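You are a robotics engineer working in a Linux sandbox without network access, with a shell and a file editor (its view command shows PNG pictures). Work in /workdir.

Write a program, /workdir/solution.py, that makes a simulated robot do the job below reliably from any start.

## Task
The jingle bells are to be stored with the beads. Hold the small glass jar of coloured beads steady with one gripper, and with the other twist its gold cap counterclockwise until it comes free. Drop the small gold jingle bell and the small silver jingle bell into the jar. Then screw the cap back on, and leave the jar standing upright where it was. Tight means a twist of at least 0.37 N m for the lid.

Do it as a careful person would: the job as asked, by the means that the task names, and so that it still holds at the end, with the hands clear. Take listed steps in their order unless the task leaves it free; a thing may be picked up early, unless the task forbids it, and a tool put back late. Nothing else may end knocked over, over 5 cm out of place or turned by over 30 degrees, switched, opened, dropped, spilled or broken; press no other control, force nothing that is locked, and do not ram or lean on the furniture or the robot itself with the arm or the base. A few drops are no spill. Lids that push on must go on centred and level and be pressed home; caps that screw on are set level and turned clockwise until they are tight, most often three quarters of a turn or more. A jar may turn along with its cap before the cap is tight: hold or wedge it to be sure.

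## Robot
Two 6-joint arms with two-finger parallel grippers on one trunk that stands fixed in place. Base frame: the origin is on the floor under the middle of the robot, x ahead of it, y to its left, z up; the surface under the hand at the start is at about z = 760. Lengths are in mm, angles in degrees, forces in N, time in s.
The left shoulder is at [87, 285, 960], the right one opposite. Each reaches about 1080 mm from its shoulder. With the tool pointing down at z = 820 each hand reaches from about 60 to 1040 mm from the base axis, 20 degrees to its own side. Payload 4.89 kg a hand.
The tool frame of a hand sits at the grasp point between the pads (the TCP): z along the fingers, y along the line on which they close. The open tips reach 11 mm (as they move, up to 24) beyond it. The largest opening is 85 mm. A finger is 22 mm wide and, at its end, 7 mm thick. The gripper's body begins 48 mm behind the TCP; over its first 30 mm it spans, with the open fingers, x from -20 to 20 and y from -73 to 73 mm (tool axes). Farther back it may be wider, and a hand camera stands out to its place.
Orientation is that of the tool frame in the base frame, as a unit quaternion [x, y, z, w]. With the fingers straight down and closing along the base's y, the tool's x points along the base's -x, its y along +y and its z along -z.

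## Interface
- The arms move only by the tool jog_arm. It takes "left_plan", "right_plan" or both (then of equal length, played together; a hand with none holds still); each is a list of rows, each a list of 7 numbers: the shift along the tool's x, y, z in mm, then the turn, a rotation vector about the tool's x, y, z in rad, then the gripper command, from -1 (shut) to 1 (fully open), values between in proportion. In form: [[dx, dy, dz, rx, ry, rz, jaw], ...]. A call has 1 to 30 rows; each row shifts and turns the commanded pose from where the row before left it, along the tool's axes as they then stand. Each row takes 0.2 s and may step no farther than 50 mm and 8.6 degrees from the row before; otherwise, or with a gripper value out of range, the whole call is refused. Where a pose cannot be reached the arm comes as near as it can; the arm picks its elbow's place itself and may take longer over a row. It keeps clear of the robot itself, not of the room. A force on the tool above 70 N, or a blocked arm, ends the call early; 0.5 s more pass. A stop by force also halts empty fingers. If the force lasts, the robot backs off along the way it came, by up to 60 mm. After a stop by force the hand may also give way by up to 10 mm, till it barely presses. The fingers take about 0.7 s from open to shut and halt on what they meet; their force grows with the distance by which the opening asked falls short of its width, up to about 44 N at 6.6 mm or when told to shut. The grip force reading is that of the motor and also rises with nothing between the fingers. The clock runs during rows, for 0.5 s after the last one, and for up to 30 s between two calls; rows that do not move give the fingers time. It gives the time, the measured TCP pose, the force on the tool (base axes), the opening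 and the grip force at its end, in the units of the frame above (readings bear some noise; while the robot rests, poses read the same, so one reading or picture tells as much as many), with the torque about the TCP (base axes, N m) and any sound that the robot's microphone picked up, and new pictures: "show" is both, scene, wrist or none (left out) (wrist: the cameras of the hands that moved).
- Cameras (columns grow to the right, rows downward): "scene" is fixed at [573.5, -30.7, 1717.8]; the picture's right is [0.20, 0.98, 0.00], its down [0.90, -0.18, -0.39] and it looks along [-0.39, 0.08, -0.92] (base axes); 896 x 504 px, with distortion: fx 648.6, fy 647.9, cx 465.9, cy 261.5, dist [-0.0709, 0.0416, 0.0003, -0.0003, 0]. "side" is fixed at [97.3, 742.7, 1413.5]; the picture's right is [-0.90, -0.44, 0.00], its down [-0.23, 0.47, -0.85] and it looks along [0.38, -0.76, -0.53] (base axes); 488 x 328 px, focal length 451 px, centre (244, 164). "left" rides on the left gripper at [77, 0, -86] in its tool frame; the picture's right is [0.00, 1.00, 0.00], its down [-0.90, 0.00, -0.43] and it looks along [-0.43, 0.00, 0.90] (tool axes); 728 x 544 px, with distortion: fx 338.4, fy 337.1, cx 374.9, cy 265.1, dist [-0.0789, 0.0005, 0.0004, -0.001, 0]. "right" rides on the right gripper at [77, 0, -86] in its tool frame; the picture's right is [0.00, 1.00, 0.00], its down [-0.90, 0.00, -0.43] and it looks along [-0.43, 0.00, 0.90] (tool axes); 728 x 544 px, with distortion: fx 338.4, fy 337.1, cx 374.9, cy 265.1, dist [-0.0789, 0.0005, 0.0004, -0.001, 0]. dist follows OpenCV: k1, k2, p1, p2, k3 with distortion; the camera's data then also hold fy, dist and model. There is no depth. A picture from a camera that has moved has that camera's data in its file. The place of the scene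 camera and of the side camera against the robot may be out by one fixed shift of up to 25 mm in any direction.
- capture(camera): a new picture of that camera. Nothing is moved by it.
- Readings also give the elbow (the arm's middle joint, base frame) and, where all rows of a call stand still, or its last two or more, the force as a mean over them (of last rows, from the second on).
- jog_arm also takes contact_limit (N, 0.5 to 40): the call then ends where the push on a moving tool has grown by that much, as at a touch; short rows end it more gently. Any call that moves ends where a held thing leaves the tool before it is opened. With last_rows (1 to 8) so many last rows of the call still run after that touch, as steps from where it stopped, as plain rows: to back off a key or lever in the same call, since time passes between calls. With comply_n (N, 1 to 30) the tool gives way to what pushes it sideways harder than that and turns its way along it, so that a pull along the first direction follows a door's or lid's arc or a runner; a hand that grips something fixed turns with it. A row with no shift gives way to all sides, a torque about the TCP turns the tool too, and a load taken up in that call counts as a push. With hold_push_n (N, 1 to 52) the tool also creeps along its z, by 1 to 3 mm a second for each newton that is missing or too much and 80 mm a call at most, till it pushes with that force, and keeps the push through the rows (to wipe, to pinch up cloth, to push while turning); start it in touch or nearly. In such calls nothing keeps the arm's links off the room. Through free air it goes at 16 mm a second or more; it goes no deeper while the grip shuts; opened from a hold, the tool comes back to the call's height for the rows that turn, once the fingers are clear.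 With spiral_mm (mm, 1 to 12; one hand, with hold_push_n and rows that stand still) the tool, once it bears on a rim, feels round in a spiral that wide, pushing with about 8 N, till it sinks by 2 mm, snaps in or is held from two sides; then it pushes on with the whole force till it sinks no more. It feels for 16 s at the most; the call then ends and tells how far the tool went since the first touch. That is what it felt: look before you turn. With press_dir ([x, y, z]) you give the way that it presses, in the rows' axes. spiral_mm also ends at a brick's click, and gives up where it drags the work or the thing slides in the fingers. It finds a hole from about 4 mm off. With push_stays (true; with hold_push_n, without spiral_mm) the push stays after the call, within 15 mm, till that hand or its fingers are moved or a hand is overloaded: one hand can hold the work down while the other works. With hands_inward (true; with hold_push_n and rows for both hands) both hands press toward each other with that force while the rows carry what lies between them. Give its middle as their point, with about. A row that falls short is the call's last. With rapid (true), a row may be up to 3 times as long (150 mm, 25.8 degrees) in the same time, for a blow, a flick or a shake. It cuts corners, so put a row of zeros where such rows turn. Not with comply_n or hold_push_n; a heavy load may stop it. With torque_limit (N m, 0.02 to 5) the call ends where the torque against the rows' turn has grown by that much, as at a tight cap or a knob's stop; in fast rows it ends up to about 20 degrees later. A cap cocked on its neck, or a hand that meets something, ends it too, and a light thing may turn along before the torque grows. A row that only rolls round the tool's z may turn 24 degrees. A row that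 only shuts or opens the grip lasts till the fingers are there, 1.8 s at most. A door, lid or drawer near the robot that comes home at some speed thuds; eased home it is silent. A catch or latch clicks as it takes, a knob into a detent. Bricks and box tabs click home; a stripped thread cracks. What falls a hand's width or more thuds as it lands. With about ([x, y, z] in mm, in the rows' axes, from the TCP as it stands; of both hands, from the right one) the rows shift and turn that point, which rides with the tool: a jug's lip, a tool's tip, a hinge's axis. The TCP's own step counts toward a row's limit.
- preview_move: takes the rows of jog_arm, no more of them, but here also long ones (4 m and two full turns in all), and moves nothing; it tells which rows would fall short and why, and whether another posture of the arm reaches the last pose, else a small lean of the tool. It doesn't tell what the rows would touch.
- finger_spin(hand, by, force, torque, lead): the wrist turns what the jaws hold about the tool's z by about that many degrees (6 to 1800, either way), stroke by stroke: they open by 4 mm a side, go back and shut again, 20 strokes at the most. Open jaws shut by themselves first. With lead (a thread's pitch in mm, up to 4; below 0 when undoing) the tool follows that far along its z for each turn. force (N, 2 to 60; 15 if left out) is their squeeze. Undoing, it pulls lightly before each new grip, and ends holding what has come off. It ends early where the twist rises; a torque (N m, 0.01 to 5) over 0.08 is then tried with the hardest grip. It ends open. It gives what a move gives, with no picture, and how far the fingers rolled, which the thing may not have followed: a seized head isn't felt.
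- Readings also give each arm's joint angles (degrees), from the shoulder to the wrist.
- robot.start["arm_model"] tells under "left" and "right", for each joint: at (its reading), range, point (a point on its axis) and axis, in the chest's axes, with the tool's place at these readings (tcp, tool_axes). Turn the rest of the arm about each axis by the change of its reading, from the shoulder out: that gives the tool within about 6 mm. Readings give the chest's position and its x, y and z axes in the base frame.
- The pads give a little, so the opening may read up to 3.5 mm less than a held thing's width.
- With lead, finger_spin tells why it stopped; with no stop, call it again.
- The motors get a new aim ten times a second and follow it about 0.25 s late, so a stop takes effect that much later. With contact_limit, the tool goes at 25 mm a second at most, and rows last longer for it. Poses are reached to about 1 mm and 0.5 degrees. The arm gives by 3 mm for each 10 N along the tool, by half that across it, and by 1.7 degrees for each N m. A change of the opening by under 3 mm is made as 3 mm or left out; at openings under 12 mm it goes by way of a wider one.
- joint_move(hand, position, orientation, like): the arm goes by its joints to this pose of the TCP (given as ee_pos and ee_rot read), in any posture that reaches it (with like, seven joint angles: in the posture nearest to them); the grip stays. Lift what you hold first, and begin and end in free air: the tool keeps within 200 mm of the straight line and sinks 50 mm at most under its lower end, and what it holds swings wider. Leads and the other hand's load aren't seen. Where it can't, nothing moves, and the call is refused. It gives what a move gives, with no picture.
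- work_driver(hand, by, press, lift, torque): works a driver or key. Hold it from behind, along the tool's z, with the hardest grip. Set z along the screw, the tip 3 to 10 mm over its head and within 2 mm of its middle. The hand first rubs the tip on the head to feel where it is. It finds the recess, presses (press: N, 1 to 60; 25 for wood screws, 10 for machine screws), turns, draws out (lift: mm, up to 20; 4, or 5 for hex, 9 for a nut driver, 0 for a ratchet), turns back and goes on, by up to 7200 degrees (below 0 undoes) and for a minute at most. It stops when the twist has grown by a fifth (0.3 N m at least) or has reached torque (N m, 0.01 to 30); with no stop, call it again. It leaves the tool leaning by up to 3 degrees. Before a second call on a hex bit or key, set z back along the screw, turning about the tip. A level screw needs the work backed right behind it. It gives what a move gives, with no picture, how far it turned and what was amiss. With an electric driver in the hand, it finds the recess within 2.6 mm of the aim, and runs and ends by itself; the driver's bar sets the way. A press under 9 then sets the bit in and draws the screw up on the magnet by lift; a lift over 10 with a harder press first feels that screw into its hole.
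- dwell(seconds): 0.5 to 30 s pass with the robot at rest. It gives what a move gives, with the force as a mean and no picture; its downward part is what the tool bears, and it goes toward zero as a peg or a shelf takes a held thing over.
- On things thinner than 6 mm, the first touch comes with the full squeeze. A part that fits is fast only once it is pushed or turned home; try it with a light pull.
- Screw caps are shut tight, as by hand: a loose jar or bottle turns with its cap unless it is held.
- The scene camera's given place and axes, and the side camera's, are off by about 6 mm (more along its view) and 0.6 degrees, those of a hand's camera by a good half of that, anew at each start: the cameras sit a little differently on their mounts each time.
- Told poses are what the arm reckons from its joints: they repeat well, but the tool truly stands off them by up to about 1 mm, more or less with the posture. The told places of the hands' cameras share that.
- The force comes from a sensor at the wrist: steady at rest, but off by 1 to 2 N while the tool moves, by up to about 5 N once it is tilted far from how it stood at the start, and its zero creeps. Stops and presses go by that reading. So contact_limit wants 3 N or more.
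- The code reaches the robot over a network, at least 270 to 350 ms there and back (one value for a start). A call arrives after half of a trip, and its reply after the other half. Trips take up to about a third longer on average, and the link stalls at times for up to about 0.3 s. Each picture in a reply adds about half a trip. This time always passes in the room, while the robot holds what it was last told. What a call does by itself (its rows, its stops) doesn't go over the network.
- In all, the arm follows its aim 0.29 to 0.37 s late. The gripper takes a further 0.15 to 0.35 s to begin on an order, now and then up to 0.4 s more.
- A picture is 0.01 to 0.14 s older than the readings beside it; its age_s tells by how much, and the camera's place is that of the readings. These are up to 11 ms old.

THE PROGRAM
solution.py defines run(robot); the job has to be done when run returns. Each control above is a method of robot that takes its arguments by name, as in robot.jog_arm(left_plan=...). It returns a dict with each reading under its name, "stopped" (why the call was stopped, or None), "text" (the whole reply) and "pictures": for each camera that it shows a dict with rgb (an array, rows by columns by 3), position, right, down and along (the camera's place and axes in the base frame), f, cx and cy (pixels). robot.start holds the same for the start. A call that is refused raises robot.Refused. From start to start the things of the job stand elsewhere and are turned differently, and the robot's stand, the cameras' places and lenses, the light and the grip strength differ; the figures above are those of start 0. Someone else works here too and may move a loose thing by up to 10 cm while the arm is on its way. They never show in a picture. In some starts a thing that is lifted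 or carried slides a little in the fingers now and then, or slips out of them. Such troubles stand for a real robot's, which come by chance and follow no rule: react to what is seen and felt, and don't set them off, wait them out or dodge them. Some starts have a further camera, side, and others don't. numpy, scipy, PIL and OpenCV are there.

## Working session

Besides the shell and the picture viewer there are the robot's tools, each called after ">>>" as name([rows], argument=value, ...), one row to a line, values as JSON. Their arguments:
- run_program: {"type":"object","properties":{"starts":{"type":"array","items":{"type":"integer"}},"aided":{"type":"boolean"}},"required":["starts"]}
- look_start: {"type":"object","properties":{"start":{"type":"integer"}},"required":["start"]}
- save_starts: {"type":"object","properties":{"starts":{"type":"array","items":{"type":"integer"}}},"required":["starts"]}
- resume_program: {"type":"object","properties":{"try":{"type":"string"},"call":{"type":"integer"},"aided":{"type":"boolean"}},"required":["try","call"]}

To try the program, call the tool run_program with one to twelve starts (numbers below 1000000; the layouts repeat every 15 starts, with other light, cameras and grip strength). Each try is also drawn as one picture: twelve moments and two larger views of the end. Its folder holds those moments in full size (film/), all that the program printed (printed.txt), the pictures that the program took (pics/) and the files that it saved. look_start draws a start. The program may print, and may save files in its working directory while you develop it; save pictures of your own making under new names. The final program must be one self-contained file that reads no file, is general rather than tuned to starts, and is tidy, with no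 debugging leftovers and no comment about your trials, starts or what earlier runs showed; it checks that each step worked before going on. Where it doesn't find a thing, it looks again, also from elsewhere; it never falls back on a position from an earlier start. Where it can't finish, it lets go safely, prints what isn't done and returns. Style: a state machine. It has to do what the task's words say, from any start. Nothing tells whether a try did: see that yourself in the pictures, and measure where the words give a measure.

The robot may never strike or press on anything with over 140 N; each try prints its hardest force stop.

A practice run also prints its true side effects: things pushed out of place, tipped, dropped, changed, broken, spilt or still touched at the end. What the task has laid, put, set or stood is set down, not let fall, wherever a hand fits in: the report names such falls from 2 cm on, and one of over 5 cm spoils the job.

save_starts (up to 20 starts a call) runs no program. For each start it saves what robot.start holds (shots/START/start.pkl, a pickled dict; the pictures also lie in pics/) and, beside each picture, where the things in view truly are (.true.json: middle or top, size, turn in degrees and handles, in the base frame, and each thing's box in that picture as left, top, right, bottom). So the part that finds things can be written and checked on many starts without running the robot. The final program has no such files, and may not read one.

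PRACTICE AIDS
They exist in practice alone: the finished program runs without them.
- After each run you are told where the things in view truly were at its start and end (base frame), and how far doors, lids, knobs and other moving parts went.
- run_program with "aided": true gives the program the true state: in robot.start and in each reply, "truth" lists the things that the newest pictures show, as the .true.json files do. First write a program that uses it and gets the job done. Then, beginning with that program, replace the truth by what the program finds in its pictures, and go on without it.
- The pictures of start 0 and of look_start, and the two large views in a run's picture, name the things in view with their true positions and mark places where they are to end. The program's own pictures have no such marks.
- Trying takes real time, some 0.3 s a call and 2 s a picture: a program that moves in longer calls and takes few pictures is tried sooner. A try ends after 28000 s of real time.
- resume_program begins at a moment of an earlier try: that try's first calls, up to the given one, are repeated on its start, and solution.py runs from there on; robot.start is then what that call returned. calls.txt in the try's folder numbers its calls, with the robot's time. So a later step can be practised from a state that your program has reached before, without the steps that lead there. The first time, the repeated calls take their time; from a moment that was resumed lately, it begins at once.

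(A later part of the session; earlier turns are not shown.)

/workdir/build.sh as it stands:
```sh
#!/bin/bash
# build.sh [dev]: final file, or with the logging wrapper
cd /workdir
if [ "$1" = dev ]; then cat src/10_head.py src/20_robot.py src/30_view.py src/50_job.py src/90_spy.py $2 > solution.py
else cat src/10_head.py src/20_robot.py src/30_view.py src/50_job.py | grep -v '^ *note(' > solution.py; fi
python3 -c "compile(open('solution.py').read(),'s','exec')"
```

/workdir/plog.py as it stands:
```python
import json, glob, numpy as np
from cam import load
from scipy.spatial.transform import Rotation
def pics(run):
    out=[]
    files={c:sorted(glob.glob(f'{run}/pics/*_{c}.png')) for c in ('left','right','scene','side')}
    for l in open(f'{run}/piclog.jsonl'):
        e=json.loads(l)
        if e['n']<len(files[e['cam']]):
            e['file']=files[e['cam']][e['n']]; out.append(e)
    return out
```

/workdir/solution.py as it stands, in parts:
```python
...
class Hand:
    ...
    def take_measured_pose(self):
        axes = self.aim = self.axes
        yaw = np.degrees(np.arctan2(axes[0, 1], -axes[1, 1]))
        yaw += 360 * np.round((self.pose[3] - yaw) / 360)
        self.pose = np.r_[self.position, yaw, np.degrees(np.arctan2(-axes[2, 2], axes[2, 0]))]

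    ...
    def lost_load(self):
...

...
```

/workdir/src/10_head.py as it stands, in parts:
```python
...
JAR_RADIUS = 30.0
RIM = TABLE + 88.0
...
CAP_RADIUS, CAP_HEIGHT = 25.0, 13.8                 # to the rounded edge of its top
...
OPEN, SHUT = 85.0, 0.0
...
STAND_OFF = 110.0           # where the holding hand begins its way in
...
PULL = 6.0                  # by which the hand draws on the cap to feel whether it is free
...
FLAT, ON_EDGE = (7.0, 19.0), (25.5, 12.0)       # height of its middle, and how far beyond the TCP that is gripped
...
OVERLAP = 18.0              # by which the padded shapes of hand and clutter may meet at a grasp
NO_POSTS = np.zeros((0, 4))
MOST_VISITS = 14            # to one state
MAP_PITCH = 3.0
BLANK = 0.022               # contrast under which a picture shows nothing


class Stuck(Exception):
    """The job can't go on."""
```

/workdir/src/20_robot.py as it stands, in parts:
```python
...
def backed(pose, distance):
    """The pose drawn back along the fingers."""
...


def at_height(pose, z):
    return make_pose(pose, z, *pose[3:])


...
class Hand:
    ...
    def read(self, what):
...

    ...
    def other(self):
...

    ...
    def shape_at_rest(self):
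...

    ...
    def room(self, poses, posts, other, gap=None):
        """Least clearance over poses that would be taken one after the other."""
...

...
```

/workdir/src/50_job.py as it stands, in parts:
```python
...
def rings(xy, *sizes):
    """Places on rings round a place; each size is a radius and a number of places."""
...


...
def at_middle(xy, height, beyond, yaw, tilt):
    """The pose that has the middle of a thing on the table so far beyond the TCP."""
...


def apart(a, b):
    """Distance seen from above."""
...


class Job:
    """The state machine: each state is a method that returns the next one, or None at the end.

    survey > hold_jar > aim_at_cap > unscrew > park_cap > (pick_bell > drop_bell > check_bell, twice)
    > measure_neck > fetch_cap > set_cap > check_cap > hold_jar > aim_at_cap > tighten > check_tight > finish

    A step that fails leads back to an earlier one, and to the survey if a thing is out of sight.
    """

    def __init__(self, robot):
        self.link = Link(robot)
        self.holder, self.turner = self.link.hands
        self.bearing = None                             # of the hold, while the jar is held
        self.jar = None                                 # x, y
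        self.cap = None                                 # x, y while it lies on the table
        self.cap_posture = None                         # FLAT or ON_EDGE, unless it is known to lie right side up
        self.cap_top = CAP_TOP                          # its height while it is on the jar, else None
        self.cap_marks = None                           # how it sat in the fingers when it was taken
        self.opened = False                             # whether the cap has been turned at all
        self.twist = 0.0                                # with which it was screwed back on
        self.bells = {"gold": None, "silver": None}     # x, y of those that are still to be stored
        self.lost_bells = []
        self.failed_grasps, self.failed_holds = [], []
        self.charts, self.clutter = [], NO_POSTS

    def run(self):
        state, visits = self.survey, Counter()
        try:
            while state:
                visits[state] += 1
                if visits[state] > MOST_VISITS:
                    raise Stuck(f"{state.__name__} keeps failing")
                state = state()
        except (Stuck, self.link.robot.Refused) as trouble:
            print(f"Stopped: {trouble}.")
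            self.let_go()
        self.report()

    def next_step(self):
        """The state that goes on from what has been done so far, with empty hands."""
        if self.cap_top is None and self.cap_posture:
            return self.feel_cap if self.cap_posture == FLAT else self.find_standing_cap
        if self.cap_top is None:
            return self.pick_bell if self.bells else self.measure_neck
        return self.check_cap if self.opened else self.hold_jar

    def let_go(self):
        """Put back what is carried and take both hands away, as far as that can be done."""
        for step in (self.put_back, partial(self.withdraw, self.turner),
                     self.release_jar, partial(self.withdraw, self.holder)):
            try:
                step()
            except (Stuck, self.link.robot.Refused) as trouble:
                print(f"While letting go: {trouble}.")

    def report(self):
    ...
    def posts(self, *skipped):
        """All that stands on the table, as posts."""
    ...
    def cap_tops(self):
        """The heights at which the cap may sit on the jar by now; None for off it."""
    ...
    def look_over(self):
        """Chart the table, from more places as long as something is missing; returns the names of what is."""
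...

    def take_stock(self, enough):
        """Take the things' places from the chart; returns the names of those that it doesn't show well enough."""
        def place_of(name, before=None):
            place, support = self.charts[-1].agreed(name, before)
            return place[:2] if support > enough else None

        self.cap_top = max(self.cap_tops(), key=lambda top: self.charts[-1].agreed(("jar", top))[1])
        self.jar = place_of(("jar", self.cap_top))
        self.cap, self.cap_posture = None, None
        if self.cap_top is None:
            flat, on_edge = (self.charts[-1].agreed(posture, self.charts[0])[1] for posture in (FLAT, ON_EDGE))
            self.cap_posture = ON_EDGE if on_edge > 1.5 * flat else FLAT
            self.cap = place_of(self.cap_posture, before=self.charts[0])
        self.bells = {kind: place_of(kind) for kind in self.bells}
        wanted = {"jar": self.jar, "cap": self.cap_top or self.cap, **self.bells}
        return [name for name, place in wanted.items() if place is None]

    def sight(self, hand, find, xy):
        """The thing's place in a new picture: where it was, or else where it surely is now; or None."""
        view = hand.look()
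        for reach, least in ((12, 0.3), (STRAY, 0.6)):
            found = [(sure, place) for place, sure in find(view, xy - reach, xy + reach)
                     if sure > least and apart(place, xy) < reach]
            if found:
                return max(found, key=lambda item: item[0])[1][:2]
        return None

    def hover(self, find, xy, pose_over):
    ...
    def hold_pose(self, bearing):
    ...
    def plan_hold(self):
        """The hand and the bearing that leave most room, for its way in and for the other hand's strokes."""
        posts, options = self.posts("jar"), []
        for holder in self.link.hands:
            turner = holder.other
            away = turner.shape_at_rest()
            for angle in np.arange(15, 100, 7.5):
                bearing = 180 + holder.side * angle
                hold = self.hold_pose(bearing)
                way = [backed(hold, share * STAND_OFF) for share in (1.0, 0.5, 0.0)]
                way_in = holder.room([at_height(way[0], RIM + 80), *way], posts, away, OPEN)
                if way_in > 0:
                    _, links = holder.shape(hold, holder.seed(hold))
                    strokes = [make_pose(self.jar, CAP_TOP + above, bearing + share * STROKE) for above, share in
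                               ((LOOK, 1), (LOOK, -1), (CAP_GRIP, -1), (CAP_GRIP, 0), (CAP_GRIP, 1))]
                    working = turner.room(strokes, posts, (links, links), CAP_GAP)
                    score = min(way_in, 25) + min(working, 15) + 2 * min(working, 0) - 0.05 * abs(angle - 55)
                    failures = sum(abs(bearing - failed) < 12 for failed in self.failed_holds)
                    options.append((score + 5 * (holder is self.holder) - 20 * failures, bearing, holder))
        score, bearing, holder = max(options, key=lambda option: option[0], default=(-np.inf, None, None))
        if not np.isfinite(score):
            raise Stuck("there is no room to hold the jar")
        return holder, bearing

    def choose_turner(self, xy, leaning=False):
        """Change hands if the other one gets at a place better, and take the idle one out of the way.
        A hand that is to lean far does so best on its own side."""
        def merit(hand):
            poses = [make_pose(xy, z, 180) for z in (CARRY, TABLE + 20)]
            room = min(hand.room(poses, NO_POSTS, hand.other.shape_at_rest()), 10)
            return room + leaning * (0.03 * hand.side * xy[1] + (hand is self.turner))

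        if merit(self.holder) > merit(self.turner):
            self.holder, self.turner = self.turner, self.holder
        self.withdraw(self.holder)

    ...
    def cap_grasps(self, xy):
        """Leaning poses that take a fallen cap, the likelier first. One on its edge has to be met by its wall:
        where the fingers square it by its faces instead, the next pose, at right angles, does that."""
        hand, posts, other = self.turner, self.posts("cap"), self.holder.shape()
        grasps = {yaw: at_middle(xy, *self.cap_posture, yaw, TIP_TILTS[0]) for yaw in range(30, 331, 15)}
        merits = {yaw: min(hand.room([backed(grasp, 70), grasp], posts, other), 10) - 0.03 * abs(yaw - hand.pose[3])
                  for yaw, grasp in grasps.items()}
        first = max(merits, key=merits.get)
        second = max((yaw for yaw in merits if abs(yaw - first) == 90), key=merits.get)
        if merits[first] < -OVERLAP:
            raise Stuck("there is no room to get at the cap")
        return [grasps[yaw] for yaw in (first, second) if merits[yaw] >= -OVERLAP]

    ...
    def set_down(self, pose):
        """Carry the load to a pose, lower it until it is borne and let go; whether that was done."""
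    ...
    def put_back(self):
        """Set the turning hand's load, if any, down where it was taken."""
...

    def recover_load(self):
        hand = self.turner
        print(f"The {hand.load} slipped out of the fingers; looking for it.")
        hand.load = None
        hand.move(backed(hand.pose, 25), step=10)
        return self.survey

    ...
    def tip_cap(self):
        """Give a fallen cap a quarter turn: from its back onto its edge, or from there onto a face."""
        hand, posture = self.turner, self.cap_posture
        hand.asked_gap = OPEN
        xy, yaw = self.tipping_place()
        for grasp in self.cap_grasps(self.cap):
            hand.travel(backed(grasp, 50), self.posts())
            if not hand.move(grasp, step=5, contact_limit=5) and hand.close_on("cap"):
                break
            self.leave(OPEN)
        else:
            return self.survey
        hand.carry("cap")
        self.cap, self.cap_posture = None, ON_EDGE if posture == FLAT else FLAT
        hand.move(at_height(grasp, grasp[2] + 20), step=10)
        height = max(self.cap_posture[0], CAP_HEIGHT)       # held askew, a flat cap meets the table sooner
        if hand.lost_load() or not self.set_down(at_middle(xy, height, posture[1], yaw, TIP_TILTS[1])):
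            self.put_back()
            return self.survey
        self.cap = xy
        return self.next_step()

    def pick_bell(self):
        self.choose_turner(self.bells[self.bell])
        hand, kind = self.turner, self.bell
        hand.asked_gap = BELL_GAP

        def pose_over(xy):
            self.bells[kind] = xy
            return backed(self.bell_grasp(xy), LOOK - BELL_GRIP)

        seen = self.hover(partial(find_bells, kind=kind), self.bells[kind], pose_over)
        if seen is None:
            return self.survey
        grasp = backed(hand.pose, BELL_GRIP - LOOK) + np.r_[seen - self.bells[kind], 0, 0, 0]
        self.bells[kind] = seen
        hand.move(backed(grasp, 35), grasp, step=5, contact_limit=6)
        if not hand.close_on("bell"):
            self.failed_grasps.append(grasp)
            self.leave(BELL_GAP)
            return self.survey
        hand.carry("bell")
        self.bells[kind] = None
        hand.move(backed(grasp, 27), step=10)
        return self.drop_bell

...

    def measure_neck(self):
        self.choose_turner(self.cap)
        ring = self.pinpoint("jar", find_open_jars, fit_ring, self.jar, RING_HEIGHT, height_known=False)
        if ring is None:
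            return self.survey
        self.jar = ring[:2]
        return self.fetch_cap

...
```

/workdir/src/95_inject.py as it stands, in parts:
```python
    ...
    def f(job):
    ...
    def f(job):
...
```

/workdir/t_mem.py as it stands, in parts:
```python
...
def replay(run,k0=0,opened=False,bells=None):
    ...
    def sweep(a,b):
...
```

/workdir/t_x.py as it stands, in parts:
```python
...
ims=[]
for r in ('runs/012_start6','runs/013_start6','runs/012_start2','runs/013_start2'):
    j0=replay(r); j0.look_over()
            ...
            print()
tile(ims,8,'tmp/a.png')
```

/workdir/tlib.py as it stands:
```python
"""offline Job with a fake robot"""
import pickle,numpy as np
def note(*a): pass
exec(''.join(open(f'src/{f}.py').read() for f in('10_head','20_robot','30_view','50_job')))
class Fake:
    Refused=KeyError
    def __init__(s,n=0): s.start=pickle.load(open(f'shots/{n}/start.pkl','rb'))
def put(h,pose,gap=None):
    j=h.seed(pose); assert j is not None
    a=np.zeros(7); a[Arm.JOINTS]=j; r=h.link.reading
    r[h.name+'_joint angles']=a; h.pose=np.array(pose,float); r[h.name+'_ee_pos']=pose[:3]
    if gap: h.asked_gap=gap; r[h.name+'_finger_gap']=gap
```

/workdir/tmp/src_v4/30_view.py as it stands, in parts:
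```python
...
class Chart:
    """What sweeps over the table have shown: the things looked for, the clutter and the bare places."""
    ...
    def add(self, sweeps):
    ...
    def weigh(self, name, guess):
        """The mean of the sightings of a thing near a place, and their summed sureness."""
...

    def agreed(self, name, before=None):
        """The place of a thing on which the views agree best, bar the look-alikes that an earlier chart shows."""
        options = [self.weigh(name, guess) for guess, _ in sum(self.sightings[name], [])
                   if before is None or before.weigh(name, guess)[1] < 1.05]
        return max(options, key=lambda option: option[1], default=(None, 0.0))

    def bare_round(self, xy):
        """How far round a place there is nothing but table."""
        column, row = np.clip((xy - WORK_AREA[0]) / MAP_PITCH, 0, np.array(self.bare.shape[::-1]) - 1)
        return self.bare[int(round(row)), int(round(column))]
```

```bash
cd /workdir && cat > t_like.py <<'E'
from t_mem import *
def opts(job,name,chart):
    out=[]
    for g,_ in sum(chart.sightings[name],[]):
        p,s=chart.weigh(name,g)
        if s>0.5 and all(apart(p,q)>12 for q,_ in out): out.append((p,s))
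    return ' '.join('%s s%.1f b%.0f f%.1f'%(p[:2].round().astype(int).tolist(),s,job.charts[0].bare_round(p[:2]),job.charts[0].weigh(name,p)[1]) for p,s in out)
for run,k,n in [('runs/020_start5',8,4),('runs/020_start7',0,4),('runs/020_start0',0,4),('runs/020_start12',0,4),('runs/019_start10',8,1),('runs/019_start1',8,1),('runs/019_start0',8,1),('runs/012_start6',8,1)][int(sys.argv[1])::2]:
    j0=replay(run); j0.look_over()
    job=replay(run,k,True,[]); job.charts=j0.charts[:1]
    c=Chart({FLAT: find_laid_caps, ON_EDGE: find_caps_on_edge})
    for i in range(n):
        try: c.add(job.sweep(0,0))
        except IndexError: break
    print(run,job.truth['lid'][0]['centre'],len(c.posts)); print('  FLAT',opts(job,FLAT,c)); print('  EDGE',opts(job,ON_EDGE,c))
E
(python3 t_like.py 0 > tmp/o1.txt 2>&1 & python3 t_like.py 1 > tmp/o2.txt 2>&1; wait); cat tmp/o1.txt tmp/o2.txt; grep -c "out of reach" runs/020_start{0,7,12,5}/log.txt; grep -m6 take_stock runs/020_start5/log.txt | cut -c1-100
```

```text
runs/020_start5 [165.0, 565.0, 765.0] 794
  FLAT [705, -324] s1.7 b0 f0.6 [766, -418] s1.9 b0 f0.6 [725, -338] s1.0 b0 f0.3 [589, -188] s2.9 b0 f0.7 [551, -205] s1.8 b0 f0.4 [583, -158] s1.8 b0 f0.0 [784, -437] s0.6 b0 f0.0 [537, -328] s2.9 b0 f0.8 [885, 346] s1.4 b0 f0.4 [772, 198] s1.7 b0 f1.4 [768, -361] s0.5 b0 f0.3 [774, 185] s2.8 b0 f0.8 [566, -207] s0.8 b0 f0.0
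  EDGE [735, -363] s3.0 b0 f1.0 [713, -329] s18.0 b0 f4.0 [813, -238] s5.1 b0 f1.4 [745, 185] s8.1 b0 f4.6 [858, 344] s3.0 b0 f1.0 [531, -318] s9.0 b3 f2.0 [684, -309] s3.0 b3 f1.0 [823, -124] s3.0 b0 f1.0 [520, -408] s4.0 b0 f2.0 [736, -334] s9.0 b0 f2.0 [554, -409] s2.0 b3 f1.0 [506, -415] s4.0 b0 f2.0 [732, -350] s1.0 b0 f0.0 [642, -408] s1.0 b0 f0.0 [886, -144] s1.0 b0 f0.0 [540, -409] s2.0 b0 f0.0 [550, -141] s1.0 b0 f0.0 [538, -335] s3.0 b0 f1.0 [729, 166] s1.0 b0 f0.0 [499, -426] s2.0 b3 f0.0 [563, -419] s8.0 b0 f0.0 [545, -424] s4.0 b0 f0.0 [530, -431] s4.0 b0 f0.0
runs/020_start0 [354.0, 61.0, 844.0] 892
  FLAT [707, -314] s1.0 b0 f0.6 [337, -3] s0.6 b42 f0.3 [593, -179] s1.8 b0 f0.8 [538, -320] s1.3 b0 f0.4 [341, 112] s0.6 b28 f0.4 [546, -209] s0.8 b0 f0.4 [592, -162] s0.7 b0 f0.2 [774, 181] s1.2 b0 f0.2 [728, -336] s1.3 b0 f0.0 [340, 40] s0.7 b3 f0.0 [563, -134] s0.6 b0 f0.0 [589, -196] s1.1 b0 f0.0 [386, 40] s0.7 b8 f0.0 [387, 69] s0.7 b7 f0.0 [541, -338] s0.7 b0 f0.1 [768, 199] s1.0 b0 f0.0 [388, -34] s0.5 b44 f0.0 [767, -398] s0.8 b0 f0.0 [723, -325] s0.6 b0 f0.0 [576, -211] s0.6 b0 f0.0
  EDGE [555, -295] s1.0 b15 f1.0 [715, -328] s13.0 b0 f4.0 [736, -348] s5.0 b0 f2.0 [747, 192] s1.1 b0 f0.5 [815, -234] s2.7 b0 f1.7 [702, -302] s2.0 b3 f1.0 [530, -308] s2.0 b7 f1.0 [680, -298] s0.6 b17 f0.6 [819, -113] s1.7 b0 f1.0 [553, -389] s0.9 b11 f0.9 [540, -330] s9.0 b0 f3.0 [750, 171] s6.0 b0 f2.0 [522, -412] s8.0 b0 f3.0 [350, 78] s1.2 b3 f0.2 [555, -410] s6.0 b4 f1.0 [507, -422] s3.0 b0 f2.0 [539, -316] s4.0 b0 f1.0 [349, 42] s1.9 b0 f0.0 [742, -360] s2.0 b0 f1.0 [645, -401] s1.0 b0 f0.0 [543, -402] s3.0 b0 f0.0 [673, -315] s1.0 b6 f0.0 [551, -135] s2.0 b0 f0.0 [736, 181] s1.0 b0 f0.0 [727, -336] s5.0 b0 f0.0 [349, 93] s1.6 b9 f0.0 [726, 153] s1.0 b0 f0.0 [566,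 -123] s3.0 b0 f0.0 [878, 360] s1.0 b0 f0.0 [373, -3] s1.0 b42 f0.0 [740, 214] s1.0 b0 f0.0 [858, 362] s1.0 b0 f0.0 [749, -371] s1.0 b0 f0.0 [700, -326] s1.0 b0 f0.0 [521, -190] s1.0 b0 f0.0 [585, -129] s1.0 b0 f0.0 [888, 350] s1.0 b0 f0.0 [345, 22] s1.0 b17 f0.0 [566, -414] s3.0 b3 f1.0 [553, -320] s1.0 b0 f0.0
runs/019_start10 [333.0, 208.0, 785.0] 181
  FLAT [584, -318] s1.5 b0 f1.5 [637, -170] s0.7 b0 f0.7 [806, 194] s0.5 b0 f0.5 [333, 223] s1.8 b87 f0.0 [810, 175] s0.5 b0 f0.6
  EDGE [585, -304] s1.0 b6 f1.0 [756, -324] s3.0 b0 f3.0 [784, -350] s1.0 b0 f1.0 [332, 208] s8.0 b87 f0.0 [793, 193] s1.2 b0 f1.2 [470, 151] s2.9 b0 f0.0 [745, -314] s1.0 b0 f1.0 [576, -390] s1.0 b6 f1.0 [714, -301] s1.0 b12 f1.0 [581, -323] s2.0 b0 f2.0 [787, 176] s1.0 b0 f2.0 [776, -334] s2.0 b0 f2.0 [563, -405] s1.0 b0 f1.0 [462, 163] s0.7 b0 f0.0 [547, -411] s1.0 b4 f1.0 [539, -424] s1.0 b7 f1.0
runs/019_start0 [281.0, -74.0, 785.0] 233
  FLAT [277, -87] s0.8 b81 f0.0 [594, -176] s0.7 b0 f0.8 [547, -330] s0.5 b0 f0.6
  EDGE [556, -296] s1.0 b15 f1.0 [288, -73] s2.0 b90 f0.0 [714, -327] s4.0 b0 f4.0 [740, -354] s3.0 b0 f3.0 [816, -231] s1.9 b0 f1.8 [707, -301] s1.0 b3 f1.0 [531, -305] s1.0 b8 f1.0 [554, -392] s1.0 b13 f1.0 [817, -109] s1.0 b0 f1.0 [539, -327] s3.0 b0 f3.0 [749, 168] s2.0 b0 f2.0 [520, -414] s3.0 b0 f3.0 [872, 321] s1.0 b0 f0.0
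runs/020_start7 [411.0, 141.0, 844.0] 782
  FLAT [411, 118] s0.7 b3 f0.3 [710, -370] s2.4 b0 f0.6 [592, -238] s3.0 b0 f1.3 [730, -385] s1.0 b0 f0.7 [540, -377] s5.0 b0 f1.3 [417, 214] s0.7 b39 f0.7 [594, -222] s1.2 b0 f0.7 [560, -255] s1.0 b0 f0.2 [416, 192] s0.5 b28 f0.4 [531, -211] s0.6 b0 f0.3 [413, 173] s0.7 b9 f0.0 [764, -451] s0.9 b0 f0.0 [419, 150] s0.7 b0 f0.0 [457, 141] s0.7 b6 f0.0 [536, -237] s0.6 b0 f0.0 [454, 172] s1.0 b0 f0.0 [453, 234] s0.5 b9 f0.0 [769, 135] s1.7 b0 f0.0 [455, 54] s0.6 b23 f0.0 [545, -213] s0.7 b0 f0.2
  EDGE [416, 124] s1.4 b3 f0.4 [714, -379] s16.0 b0 f4.0 [746, 144] s3.2 b0 f2.0 [879, 302] s2.0 b0 f1.0 [728, -389] s7.0 b0 f2.0 [535, -364] s9.0 b3 f3.0 [745, -413] s2.0 b0 f1.0 [415, 182] s2.2 b16 f0.2 [520, -458] s7.0 b0 f3.0 [552, -457] s8.0 b3 f1.0 [538, -452] s7.0 b3 f1.0 [529, -381] s3.0 b0 f1.0 [507, -466] s3.0 b0 f2.0 [416, 144] s0.9 b0 f0.0 [845, -172] s1.0 b0 f0.0 [703, -369] s5.0 b0 f0.0 [749, 117] s2.0 b0 f0.0 [728, 122] s1.0 b0 f0.0 [431, 103] s1.0 b16 f0.0 [832, -308] s1.0 b0 f0.0 [827, -297] s1.4 b0 f0.0 [531, -228] s0.5 b0 f0.0 [577, -190] s0.7 b0 f0.0 [561, -185] s1.0 b0 f0.0 [548, -374] s3.0 b0 f2.0 [567, -462] s2.0 b7 f0.0 [746, 132] s1.3 b0 f0.4
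runs/020_start12 [228.0, -148.0, 844.0] 679
  FLAT [707, -369] s2.5 b0 f1.5 [545, -202] s0.5 b0 f0.3 [591, -234] s2.1 b0 f1.5 [727, -380] s1.2 b0 f0.6 [772, 141] s2.9 b0 f0.7 [536, -375] s3.4 b0 f2.4 [591, -218] s2.1 b0 f0.7 [549, -253] s1.3 b0 f1.0 [569, -200] s0.5 b0 f0.2 [582, -247] s2.2 b0 f1.5 [223, -220] s0.7 b30 f0.4 [224, -198] s0.6 b24 f0.3
  EDGE [710, -377] s15.0 b0 f12.0 [748, 146] s3.6 b0 f2.4 [724, -388] s10.0 b0 f6.0 [529, -359] s3.0 b7 f3.0 [227, -202] s0.5 b31 f0.5 [737, -407] s4.0 b0 f3.0 [538, -376] s7.0 b0 f3.0 [734, 131] s1.0 b0 f1.0 [519, -458] s6.0 b0 f3.0 [551, -459] s6.0 b6 f3.0 [537, -454] s8.0 b3 f4.0 [526, -380] s4.0 b0 f4.0 [504, -467] s3.0 b3 f3.0 [652, -424] s2.0 b12 f1.0 [743, 110] s2.0 b0 f2.0 [226, -138] s0.6 b0 f0.6 [876, 309] s1.0 b0 f0.0 [820, -170] s1.0 b0 f0.0 [534, -238] s0.5 b0 f0.0 [892, 299] s2.0 b0 f0.0 [574, -186] s0.5 b0 f0.0 [557, -181] s0.8 b0 f0.0 [707, -361] s1.0 b0 f0.0 [564, -464] s2.0 b0 f0.0
runs/019_start1 [265.0, 203.0, 785.0] 212
  FLAT [707, -366] s0.7 b0 f0.7 [589, -230] s0.8 b0 f1.0 [579, -195] s0.8 b0 f0.8 [537, -374] s0.6 b0 f1.2 [586, -212] s0.9 b0 f0.6 [263, 216] s1.0 b66 f0.0
  EDGE [711, -375] s4.0 b0 f4.0 [745, 147] s2.0 b0 f3.0 [728, -391] s2.0 b0 f2.0 [267, 202] s5.0 b69 f0.0 [529, -353] s1.0 b6 f1.0 [741, -407] s1.0 b0 f1.0 [826, -564] s0.6 b3 f0.5 [537, -372] s2.0 b0 f2.0 [738, 130] s2.0 b0 f2.0 [687, -369] s0.7 b0 f0.9 [519, -457] s2.0 b0 f2.0 [550, -456] s1.0 b4 f1.0 [504, -462] s2.0 b0 f2.0 [525, -213] s0.6 b0 f0.6
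runs/012_start6 [562.0, 361.0, 786.0] 175
  FLAT [543, -222] s1.5 b0 f1.3 [765, -296] s0.7 b0 f0.5 [590, -89] s1.0 b0 f1.1 [574, 381] s1.7 b8 f0.0 [538, -236] s0.5 b0 f0.5 [754, 291] s0.8 b0 f0.8
  EDGE [540, -212] s3.0 b3 f4.0 [546, -300] s3.0 b12 f3.0 [558, -305] s1.0 b3 f1.0 [560, 360] s5.0 b6 f0.0 [714, -228] s5.0 b0 f5.0 [747, -266] s1.0 b0 f1.0 [739, -252] s1.0 b0 f1.0 [742, 291] s1.3 b0 f0.3 [693, -209] s1.0 b0 f1.0 [680, -205] s1.0 b11 f1.0 [519, -309] s2.0 b0 f2.0 [536, -233] s3.0 b0 f4.0 [733, -236] s3.0 b0 f3.0 [746, 266] s2.0 b0 f2.0 [501, -323] s2.0 b4 f2.0 [733, 266] s1.0 b0 f1.0
runs/020_start0/log.txt:0
runs/020_start7/log.txt:0
runs/020_start12/log.txt:0
runs/020_start5/log.txt:0
  -> take_stock [] [256.57, 137.73] None None {'gold': array([310.25 ,   8.375]), 'silver': array([ 
  -> take_stock ['cap'] [255.99, 137.67] None (25.5, 12.0) {'gold': array([310.125,   8.375]), 'silv
  -> take_stock [] [256.17, 137.43] [538.29, -330.6] (25.5, 12.0) {'gold': array([310.1875,   9.1875
  -> take_stock [] [256.03, 137.7] [564.43, -419.34] (25.5, 12.0) {'gold': array([310.375,   8.625])
  -> take_stock [] [256.03, 137.69] [564.35, -419.28] (25.5, 12.0) {'gold': array([310.25,   8.75]),
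  -> take_stock [] [256.3, 137.61] [564.86, -419.18] (25.5, 12.0) {'gold': array([310.25,   8.25]), 
```

```bash
cd /workdir && cat > t_7.py <<'E'
from t_mem import *
import matplotlib; matplotlib.use('Agg')
E
python3 -c "import matplotlib" 2>&1 | tail -1; cat > t_7.py <<'E'
from t_mem import *
ims=[]
for run in ('runs/020_start7','runs/020_start0'):
  for n in (1,4):
    job=replay(run); k=[0]
    def ts(enough):
        r=Job.take_stock(job,enough); k[0]+=1
        return r if k[0]>=n else ['x']
    job.take_stock=ts; job.look_over()
    im=np.clip(job.charts[0].bare*4,0,255).astype(np.uint8); im=cv2.cvtColor(im,cv2.COLOR_GRAY2BGR)
    for x,y,z,r in job.posts(): cv2.circle(im,(int((x-170)/3),int((y+560)/3)),int(r/3),(0,0,255) if z>900 else (0,int(min(255,(z-760)*3+60)),0),-1 if z<900 else 1)
    ims.append(im); posts=job.posts('jar'); 
    for h in job.link.hands:
        o=[]
        for angle in np.arange(15,100,15):
            hold=job.hold_pose(180+h.side*angle); way=[backed(hold, s*STAND_OFF) for s in (1,.5,0)]
            o.append(h.room([at_height(way[0],RIM+80),*way],posts,h.other.shape_at_rest(),OPEN))
        print(run,n,h.name,np.round(o))
cv2.imwrite('tmp/a.png',np.hstack(ims))
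E
python3 t_7.py
```

```text
ModuleNotFoundError: No module named 'matplotlib'
runs/020_start7 1 left [52. 52. 52. 52. 52. 52.]
runs/020_start7 1 right [ 35.   4. -47. -inf -inf -inf]
runs/020_start7 4 left [52. 52. 52. 52. 52. 52.]
runs/020_start7 4 right [-52. -52. -47. -inf -inf -inf]
runs/020_start0 1 left [-11. -11. -11.  -4.  12. -inf]
runs/020_start0 1 right [-47. -52. -52. -52. -inf -inf]
runs/020_start0 4 left [-11. -11. -11.  -5.   5. -inf]
runs/020_start0 4 right [-47. -52. -52. -52. -inf -inf]
```

View /workdir/tmp/a.png

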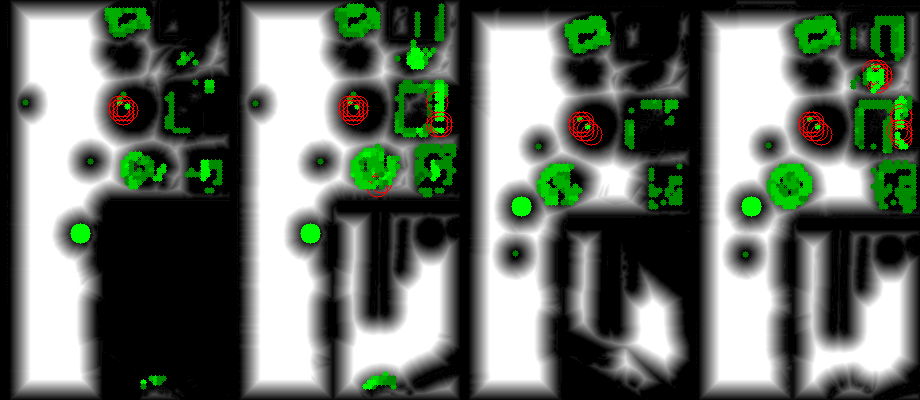

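```bash
cd /workdir && python3 - <<'E'
s=open('t_like.py').read()
a,b=s.index("    return ' '.join"),s.index("for run,k,n")
s=s[:a]+'''    f=job.charts[0]; o=[(p,s,np.mean([f.bare_round(q)>0 for q in rings(p,(25,16))]),np.mean([f.bare_round(q)>0 for q in rings(p,(0,1),(12,6),(25,12))])) for p,s in out]
    return ' '.join('%s s%.1f r%.2f d%.2f'%(p[:2].round().astype(int).tolist(),s,r,d) for p,s,r,d in o if max(r,d)>0.5 and s>0.7)
'''+s[b:]+'''    print('  bells',[np.round([np.mean([job.charts[0].bare_round(q)>0 for q in rings(b+[dx,0],*z)]) for dx in (0,12,24) for z in ([(25,16)],[(0,1),(12,6),(25,12)])],2).tolist() for b in j0.bells.values()], 'jar',[np.mean([job.charts[0].bare_round(q)>0 for q in rings(b,(25,16))]) for b in rings(j0.jar,(56,4))])
'''
open('t_like.py','w').write(s)
E
(python3 t_like.py 0 > tmp/o1.txt 2>&1 & python3 t_like.py 1 > tmp/o2.txt 2>&1; wait); cat tmp/o1.txt tmp/o2.txt | sed 's/np.float64//g'
```

```text
runs/020_start5 [165.0, 565.0, 765.0] 794
  FLAT 
  EDGE [531, -318] s9.0 r0.50 d0.58 [684, -309] s3.0 r0.62 d0.63 [520, -408] s4.0 r0.62 d0.47 [506, -415] s4.0 r0.62 d0.58 [642, -408] s1.0 r0.75 d0.68 [729, 166] s1.0 r0.56 d0.53 [499, -426] s2.0 r0.50 d0.53
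  bells [[1.0, 0.89, 1.0, 0.95, 0.94, 0.95], [1.0, 0.95, 1.0, 0.95, 0.94, 0.95]] jar [(0.9375), (1.0), (0.5625), (0.9375)]
runs/020_start0 [354.0, 61.0, 844.0] 892
  FLAT [707, -314] s1.0 r0.56 d0.37 [386, 40] s0.7 r0.81 d0.74
  EDGE [555, -295] s1.0 r0.75 d0.84 [702, -302] s2.0 r0.62 d0.63 [530, -308] s2.0 r0.75 d0.79 [553, -389] s0.9 r0.69 d0.74 [522, -412] s8.0 r0.62 d0.42 [350, 78] s1.2 r0.75 d0.68 [555, -410] s6.0 r0.50 d0.58 [507, -422] s3.0 r0.56 d0.53 [539, -316] s4.0 r0.62 d0.53 [349, 42] s1.9 r0.69 d0.58 [645, -401] s1.0 r0.69 d0.63 [543, -402] s3.0 r0.62 d0.58 [673, -315] s1.0 r0.75 d0.84 [349, 93] s1.6 r0.81 d0.89 [373, -3] s1.0 r1.00 d1.00 [700, -326] s1.0 r0.62 d0.32 [345, 22] s1.0 r0.81 d0.95 [566, -414] s3.0 r0.50 d0.58
  bells [[1.0, 0.84, 1.0, 0.95, 0.88, 0.84], [1.0, 1.0, 1.0, 1.0, 0.94, 0.95]] jar [(1.0), (1.0), (1.0), (1.0)]
runs/019_start10 [333.0, 208.0, 785.0] 181
  FLAT [584, -318] s1.5 r0.56 d0.47 [333, 223] s1.8 r1.00 d1.00
  EDGE [585, -304] s1.0 r0.69 d0.68 [332, 208] s8.0 r1.00 d1.00 [470, 151] s2.9 r0.75 d0.42 [745, -314] s1.0 r0.62 d0.37 [576, -390] s1.0 r0.69 d0.74 [714, -301] s1.0 r0.81 d0.89 [563, -405] s1.0 r0.69 d0.53 [547, -411] s1.0 r0.56 d0.63 [539, -424] s1.0 r0.62 d0.68
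  bells [[1.0, 0.84, 0.88, 0.89, 0.88, 0.95], [1.0, 1.0, 1.0, 1.0, 0.94, 0.95]] jar [(0.4375), (1.0), (1.0), (0.9375)]
runs/019_start0 [281.0, -74.0, 785.0] 233
  FLAT [277, -87] s0.8 r1.00 d1.00
  EDGE [556, -296] s1.0 r0.69 d0.84 [288, -73] s2.0 r1.00 d1.00 [707, -301] s1.0 r0.69 d0.63 [531, -305] s1.0 r0.75 d0.79 [554, -392] s1.0 r0.56 d0.63 [520, -414] s3.0 r0.56 d0.47
  bells [[1.0, 0.79, 0.94, 0.84, 0.81, 0.95], [1.0, 1.0, 1.0, 1.0, 1.0, 1.0]] jar [(1.0), (1.0), (1.0), (1.0)]
runs/020_start7 [411.0, 141.0, 844.0] 782
  FLAT [454, 172] s1.0 r0.56 d0.53
  EDGE [416, 124] s1.4 r0.69 d0.58 [535, -364] s9.0 r0.62 d0.58 [415, 182] s2.2 r0.94 d0.89 [520, -458] s7.0 r0.56 d0.47 [552, -457] s8.0 r0.50 d0.58 [538, -452] s7.0 r0.62 d0.63 [416, 144] s0.9 r0.81 d0.53 [431, 103] s1.0 r1.00 d1.00 [567, -462] s2.0 r0.56 d0.63
  bells [[1.0, 0.95, 1.0, 0.95, 0.94, 0.95], [1.0, 1.0, 1.0, 1.0, 1.0, 1.0]] jar [(0.4375), (1.0), (1.0), (1.0)]
runs/020_start12 [228.0, -148.0, 844.0] 679
  FLAT 
  EDGE [529, -359] s3.0 r0.69 d0.79 [519, -458] s6.0 r0.69 d0.58 [551, -459] s6.0 r0.62 d0.68 [537, -454] s8.0 r0.56 d0.58 [526, -380] s4.0 r0.62 d0.47 [504, -467] s3.0 r0.62 d0.58 [652, -424] s2.0 r0.88 d0.84 [707, -361] s1.0 r0.62 d0.53 [564, -464] s2.0 r0.56 d0.58
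  bells [[1.0, 0.89, 1.0, 0.95, 0.81, 0.95], [0.69, 0.84, 1.0, 1.0, 0.94, 1.0]] jar [(1.0), (1.0), (0.0), (1.0)]
runs/019_start1 [265.0, 203.0, 785.0] 212
  FLAT [263, 216] s1.0 r1.00 d1.00
  EDGE [267, 202] s5.0 r1.00 d1.00 [529, -353] s1.0 r0.75 d0.79 [687, -369] s0.7 r0.62 d0.47 [504, -462] s2.0 r0.56 d0.53
  bells [[1.0, 0.79, 0.94, 0.84, 0.81, 0.89], [1.0, 1.0, 1.0, 1.0, 1.0, 1.0]] jar [(0.6875), (1.0), (1.0), (1.0)]
runs/012_start6 [562.0, 361.0, 786.0] 175
  FLAT [574, 381] s1.7 r0.56 d0.63
  EDGE [540, -212] s3.0 r0.56 d0.58 [546, -300] s3.0 r0.56 d0.68 [558, -305] s1.0 r0.62 d0.68 [560, 360] s5.0 r0.50 d0.63 [693, -209] s1.0 r0.69 d0.63 [680, -205] s1.0 r0.69 d0.84 [519, -309] s2.0 r0.69 d0.53 [501, -323] s2.0 r0.62 d0.63
  bells [[1.0, 0.84, 1.0, 0.95, 0.88, 0.95], [1.0, 0.95, 1.0, 0.95, 0.94, 0.95]] jar [(1.0), (1.0), (1.0), (1.0)]
```

```bash
cd /workdir && python3 - <<'E'
p='src/30_view.py'; s=open(p).read()
a,b=s.index("    def agreed(self, name, before=None):"),s.index("    def bare_round(self, xy):")
s=s[:a]+'''    def agreed(self, name, plausible=None):
        """The place of a thing on which the views agree best, and their summed sureness."""
        options = [self.weigh(name, guess) for guess, _ in sum(self.sightings[name], [])]
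        return max((option for option in options if not plausible or plausible(option[0])),
                   key=lambda option: option[1], default=(None, 0.0))

'''+s[b:]
open(p,'w').write(s)
p='src/50_job.py'; s=open(p).read()
a,b=s.index("    def take_stock(self, enough):"),s.index("    def sight(self, hand, find, xy):")
s=s[:a]+'''    def take_stock(self, enough):
        """Take the things' places from the chart; returns the names of those that it doesn't show well enough."""
        chart = self.charts[-1]

        def trusted(place, support):
            return place[:2] if support > enough else None

        self.cap_top = max(self.cap_tops(), key=lambda top: chart.agreed(("jar", top))[1])
        self.jar = trusted(*chart.agreed(("jar", self.cap_top)))
        self.bells = {kind: trusted(*chart.agreed(kind)) for kind in self.bells}
        self.cap, self.cap_posture = None, None
        if self.cap_top is None and self.jar is not None:
            flat, on_edge = (chart.agreed(posture, partial(self.may_be_cap, posture)) for posture in (FLAT, ON_EDGE))
            self.cap_posture = ON_EDGE if on_edge[1] > max(1.5 * flat[1], 1.8) else FLAT
            self.cap = trusted(*(flat if self.cap_posture == FLAT else on_edge))
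        wanted = {"jar": self.jar, "cap": self.cap_top or self.cap, **self.bells}
        return [name for name, place in wanted.items() if place is None]

    def may_be_cap(self, posture, place):
        """Other gold things look like the cap. It lies where the first chart shows bare table, or no such thing."""
        first, last = self.charts[0], self.charts[-1]
        was_bare = np.mean([first.bare_round(xy) > 0 for xy in rings(place, (CAP_RADIUS, 16))]) > 0.9
        same_views = len(last.sightings[posture]) <= len(first.sightings[posture])
        was_absent = same_views and first.weigh(posture, place)[1] < 0.5
        return (was_bare or was_absent) and apart(place, self.jar) > JAR_RADIUS + 10

'''+s[b:]
s=s.replace('''                if way_in > 0:
''','''                if way_in > -OVERLAP:
''').replace('''                    score = min(way_in, 25) + min(working, 15) + 2 * min(working, 0) - 0.05 * abs(angle - 55)
                    failures = sum(abs(bearing - failed) < 12 for failed in self.failed_holds)
                    options.append((score + 5 * (holder is self.holder) - 20 * failures, bearing, holder))
''','''                    score = min(way_in, 25) + 8 * min(way_in, 0) + min(working, 15) + 2 * min(working, 0)
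                    score -= 20 * sum(abs(bearing - failed) < 12 for failed in self.failed_holds)
                    options.append((score + 5 * (holder is self.holder) - 0.05 * abs(angle - 55), bearing, holder))
''')
open(p,'w').write(s)
E
cat > t_x.py <<'E'
from t_mem import *
R=[('runs/020_start5',8),('runs/019_start10',8),('runs/019_start1',8),('runs/019_start0',8),('runs/012_start6',8),('runs/013_start6',8),('runs/012_start2',8),('runs/013_start2',8),('runs/020_start8',8),('runs/020_start1',16),('runs/019_start3',16),('runs/017_start12',24)]
for r,k in R[int(sys.argv[1])::2]:
    j0=replay(r); j0.look_over()
    job=replay(r,k,True,[]); job.charts=j0.charts[:1]
    try: m=job.look_over()
    except IndexError: m='more'
    print(r,m,job.cap,job.cap_posture,job.truth['lid'][0]['centre'],job.truth['lid'][0]['tilt'],[round(job.charts[-1].agreed(n,partial(job.may_be_cap,n))[1],1) for n in(FLAT,ON_EDGE)])
E
(python3 t_x.py 0 > tmp/o1.txt 2>&1 & python3 t_x.py 1 > tmp/o2.txt 2>&1; wait); cat tmp/o1.txt tmp/o2.txt
cat > t_hold.py <<'E'
from t_mem import *
for run in sys.argv[1:]:
    job=replay(run); job.look_over(); h,b=job.plan_hold(); posts=job.posts('jar'); hold=job.hold_pose(b); way=[backed(hold, s*STAND_OFF) for s in (1,.5,0)]
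    print(run[-7:],h.name,b,round(h.room([at_height(way[0],RIM+80),*way],posts,h.other.shape_at_rest(),OPEN)),end='; ')
E
(python3 t_hold.py runs/016_start6[6-9] runs/016_start7[0-2] runs/015_start60 runs/019_start0 > tmp/o1.txt 2>&1 &  python3 t_hold.py runs/016_start7[346] runs/015_start{45,48,50,62} runs/014_start49 runs/011_start30 > tmp/o2.txt 2>&1; wait); cat tmp/o1.txt tmp/o2.txt | cut -c1-600
```

```text
runs/020_start5 ['cap'] None (7.0, 19.0) [165.0, 565.0, 765.0] 105 [0.2, 0.0]
runs/019_start1 [] [266.93138093 202.4224857 ] (25.5, 12.0) [265.0, 203.0, 785.0] 90 [1.0, 5.0]
runs/012_start6 [] [560.14782988 360.49396112] (25.5, 12.0) [562.0, 361.0, 786.0] 90 [1.9, 5.0]
runs/012_start2 [] [ 553.08377835 -123.00145862] (7.0, 19.0) [554.0, -121.0, 767.0] 180 [5.1, 3.9]
runs/020_start8 [] [ 346.43196217 -112.19022394] (7.0, 19.0) [345.0, -111.0, 767.0] 0 [8.0, 4.0]
runs/019_start3 [] [363.70307987 175.30318308] (7.0, 19.0) [363.0, 174.0, 767.0] 0 [6.0, 4.0]
runs/019_start10 [] [331.59496933 208.35803185] (25.5, 12.0) [333.0, 208.0, 785.0] 90 [1.8, 8.0]
runs/019_start0 [] [283.75211427 -74.63573118] (25.5, 12.0) [281.0, -74.0, 785.0] 90 [1.4, 6.0]
runs/013_start6 [] [264.53497963 161.53382111] (7.0, 19.0) [265.0, 163.0, 767.0] 180 [2.0, 2.0]
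runs/013_start2 [] [375.50902883 -13.95467699] (7.0, 19.0) [376.0, -12.0, 767.0] 0 [8.0, 4.0]
runs/020_start1 [] [538.59133583 236.35293655] (7.0, 19.0) [539.0, 236.0, 768.0] 0 [8.0, 4.0]
runs/017_start12 [] [ 421.29801517 -220.31165065] (7.0, 19.0) [424.0, -221.0, 767.0] 180 [6.3, 4.0]
start66 left 232.5 52; start67 left 232.5 52; start68 left 232.5 22; start69 left 240.0 52; start70 left 232.5 50; start71 left 232.5 52; start72 left 217.5 52; start60 left 255.0 14; _start0 left 247.5 4; start73 left 232.5 52; start74 left 232.5 52; start76 left 232.5 52; start45 left 255.0 12; start48 left 247.5 52; start50 left 232.5 52; start62 left 232.5 43; start49 left 232.5 52; start30 left 247.5 4; 
```

```bash
cd /workdir && python3 - <<'E'
p='src/50_job.py'; s=open(p).read()
a,b=s.index("    def run(self):\n        state, visits"),s.index("    def next_step(self):")
s=s[:a]+'''    def run(self):
        state, visits, setbacks = self.survey, Counter(), 0
        while state:
            visits[state] += 1
            try:
                if visits[state] > MOST_VISITS:
                    raise Stuck(f"{state.__name__} keeps failing")
                state = state()
            except (Stuck, self.link.robot.Refused) as trouble:
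                print(f"Held up: {trouble}.")
                self.let_go()
                setbacks += 1
                state = self.survey if setbacks < MOST_SETBACKS else None
        self.report()

'''+s[b:]
s=s.replace('''as far as that can be done."""
        for step in''','''as far as that can be done."""
        for hand in self.link.hands:
            hand.take_measured_pose()
        for step in''')
s=s.replace('''    A step that fails leads back to an earlier one, and to the survey if a thing is out of sight.
''','''    A step that fails leads back to an earlier one, and to the survey if a thing is out of sight.
    A cap that the survey finds on the table goes through feel_cap, tip_cap and find_standing_cap
    until it lies right side up.
''')
old=s[s.index("        height = max(self.cap_posture[0], CAP_HEIGHT)"):s.index("    def pick_bell(self):")]
s=s.replace(old,'''        height = max(self.cap_posture[0], CAP_HEIGHT)       # held askew, a flat cap meets the table sooner
        if not hand.lost_load() and self.set_down(at_middle(xy, height, posture[1], yaw, TIP_TILTS[1])):
            self.cap = xy
            return self.next_step()
        if hand.lost_load():
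            return self.recover_load
        self.put_back()
        return self.survey

''')
s=s.replace('''    def recover_load(self):
        hand''','''    def recover_load(self):
        """Back away from where the load was lost."""
        hand''')
s=s.replace('''    def pick_bell(self):
        self''','''    def pick_bell(self):
        """Take the next bell off the table with the fingertips."""
        self''')
s=s.replace('''    def measure_neck(self):
        self''','''    def measure_neck(self):
        """Find the middle of the open neck before the cap hides it."""
        self''')
s=s.replace('''        """Change hands if the other one gets at a place better, and take the idle one out of the way.
        A hand that is to lean far does so best on its own side."""''','''        """Change hands if the other one gets at a place better, and take the idle one out of the way.

        A hand that is to lean far does so best on its own side.
        """''')
s=s.replace('''        """Leaning poses that take a fallen cap, the likelier first. One on its edge has to be met by its wall:
        where the fingers square it by its faces instead, the next pose, at right angles, does that."""''','''        """Leaning poses that take a fallen cap by its wall, the roomiest first.

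        Where the first closes on a standing cap's faces, it squares the cap for the second, at right angles.
        """''')
s=s.replace("self.cap_posture = None                         # FLAT or ON_EDGE, unless it is known to lie right side up","self.cap_posture = None                         # FLAT or ON_EDGE, unless it is known to be right side up")
open(p,'w').write(s)
p='src/10_head.py'; s=open(p).read()
a,b=s.index("TIP_TILTS ="),s.index("class Stuck")
s=s[:a]+'''TIP_TILTS = 115.0, 25.0     # between which a fallen cap is given a quarter turn
FLAT = 7.0, 19.0            # a fallen cap's posture: the height of its middle, and how far
ON_EDGE = 25.5, 12.0        # beyond the TCP that middle is gripped

# Planning and seeing.
LINK_MARGIN = 40.0          # room that the robot keeps round its links
OVERLAP = 18.0              # by which the padded shapes of hand and clutter may meet at a grasp
NO_POSTS = np.zeros((0, 4))
MOST_VISITS = 14            # to one state
MOST_SETBACKS = 3           # after each of which the hands let go and the table is looked over anew
MAP_PITCH = 3.0
BLANK = 0.022               # contrast under which a picture shows nothing


'''+s[b:]
open(p,'w').write(s)
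E
./build.sh && wc -l solution.py && awk 'length>120{print FILENAME": "FNR}' solution.py; python3 -m pyflakes solution.py 2>&1 | head; python3 - <<'E'
import ast,re
s=open('/workdir/solution.py').read(); t=ast.parse(s)
names=[n.name for n in ast.walk(t) if isinstance(n,(ast.FunctionDef,ast.ClassDef))]+[x.id for n in t.body if isinstance(n,ast.Assign) for y in n.targets for x in ast.walk(y) if isinstance(x,ast.Name)]
print('unused',[n for n in names if len(re.findall(r'\b'+n+r'\b',s))<2])
import builtins
defined=set(names)|set(dir(builtins))|{a.arg for n in ast.walk(t) if isinstance(n,ast.arguments) for a in n.args+n.kwonlyargs+[x for x in (n.vararg,n.kwarg) if x]}|{n.id for n in ast.walk(t) if isinstance(n,ast.Name) and isinstance(n.ctx,ast.Store)}|{'np','cv2','Counter','partial','gaussian_filter1d','connected_components','cdist','Rotation','trouble'}
print('undefined',{n.id for n in ast.walk(t) if isinstance(n,ast.Name)}-defined)
E
grep -n "note(\|start [0-9]\|trial\|debug" solution.py; rm -rf tmp/src_v5; cp -r src tmp/src_v5; cp solution.py tmp/final_v1.py
```

```text
1559 solution.py
python3.13: No module named pyflakes
unused []
undefined set()
628:        trials = offset + step * np.mgrid[(slice(-count, count + 1),) * 3].reshape(3, -1).T
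629:        seen = tcp + points - (trials @ axes.T)[:, None]
632:        offset = trials[contrast.mean(axis=1).argmax()]
```

```bash
cd /workdir && sed -i 's/\btrials\b/guesses/g' src/30_view.py && ./build.sh && cp solution.py tmp/final_v1.py && awk 'length>120' solution.py | wc -l && md5sum solution.py
```

```text
0
feb1d1c97a7f4a77650d21e768c4212b  solution.py
```

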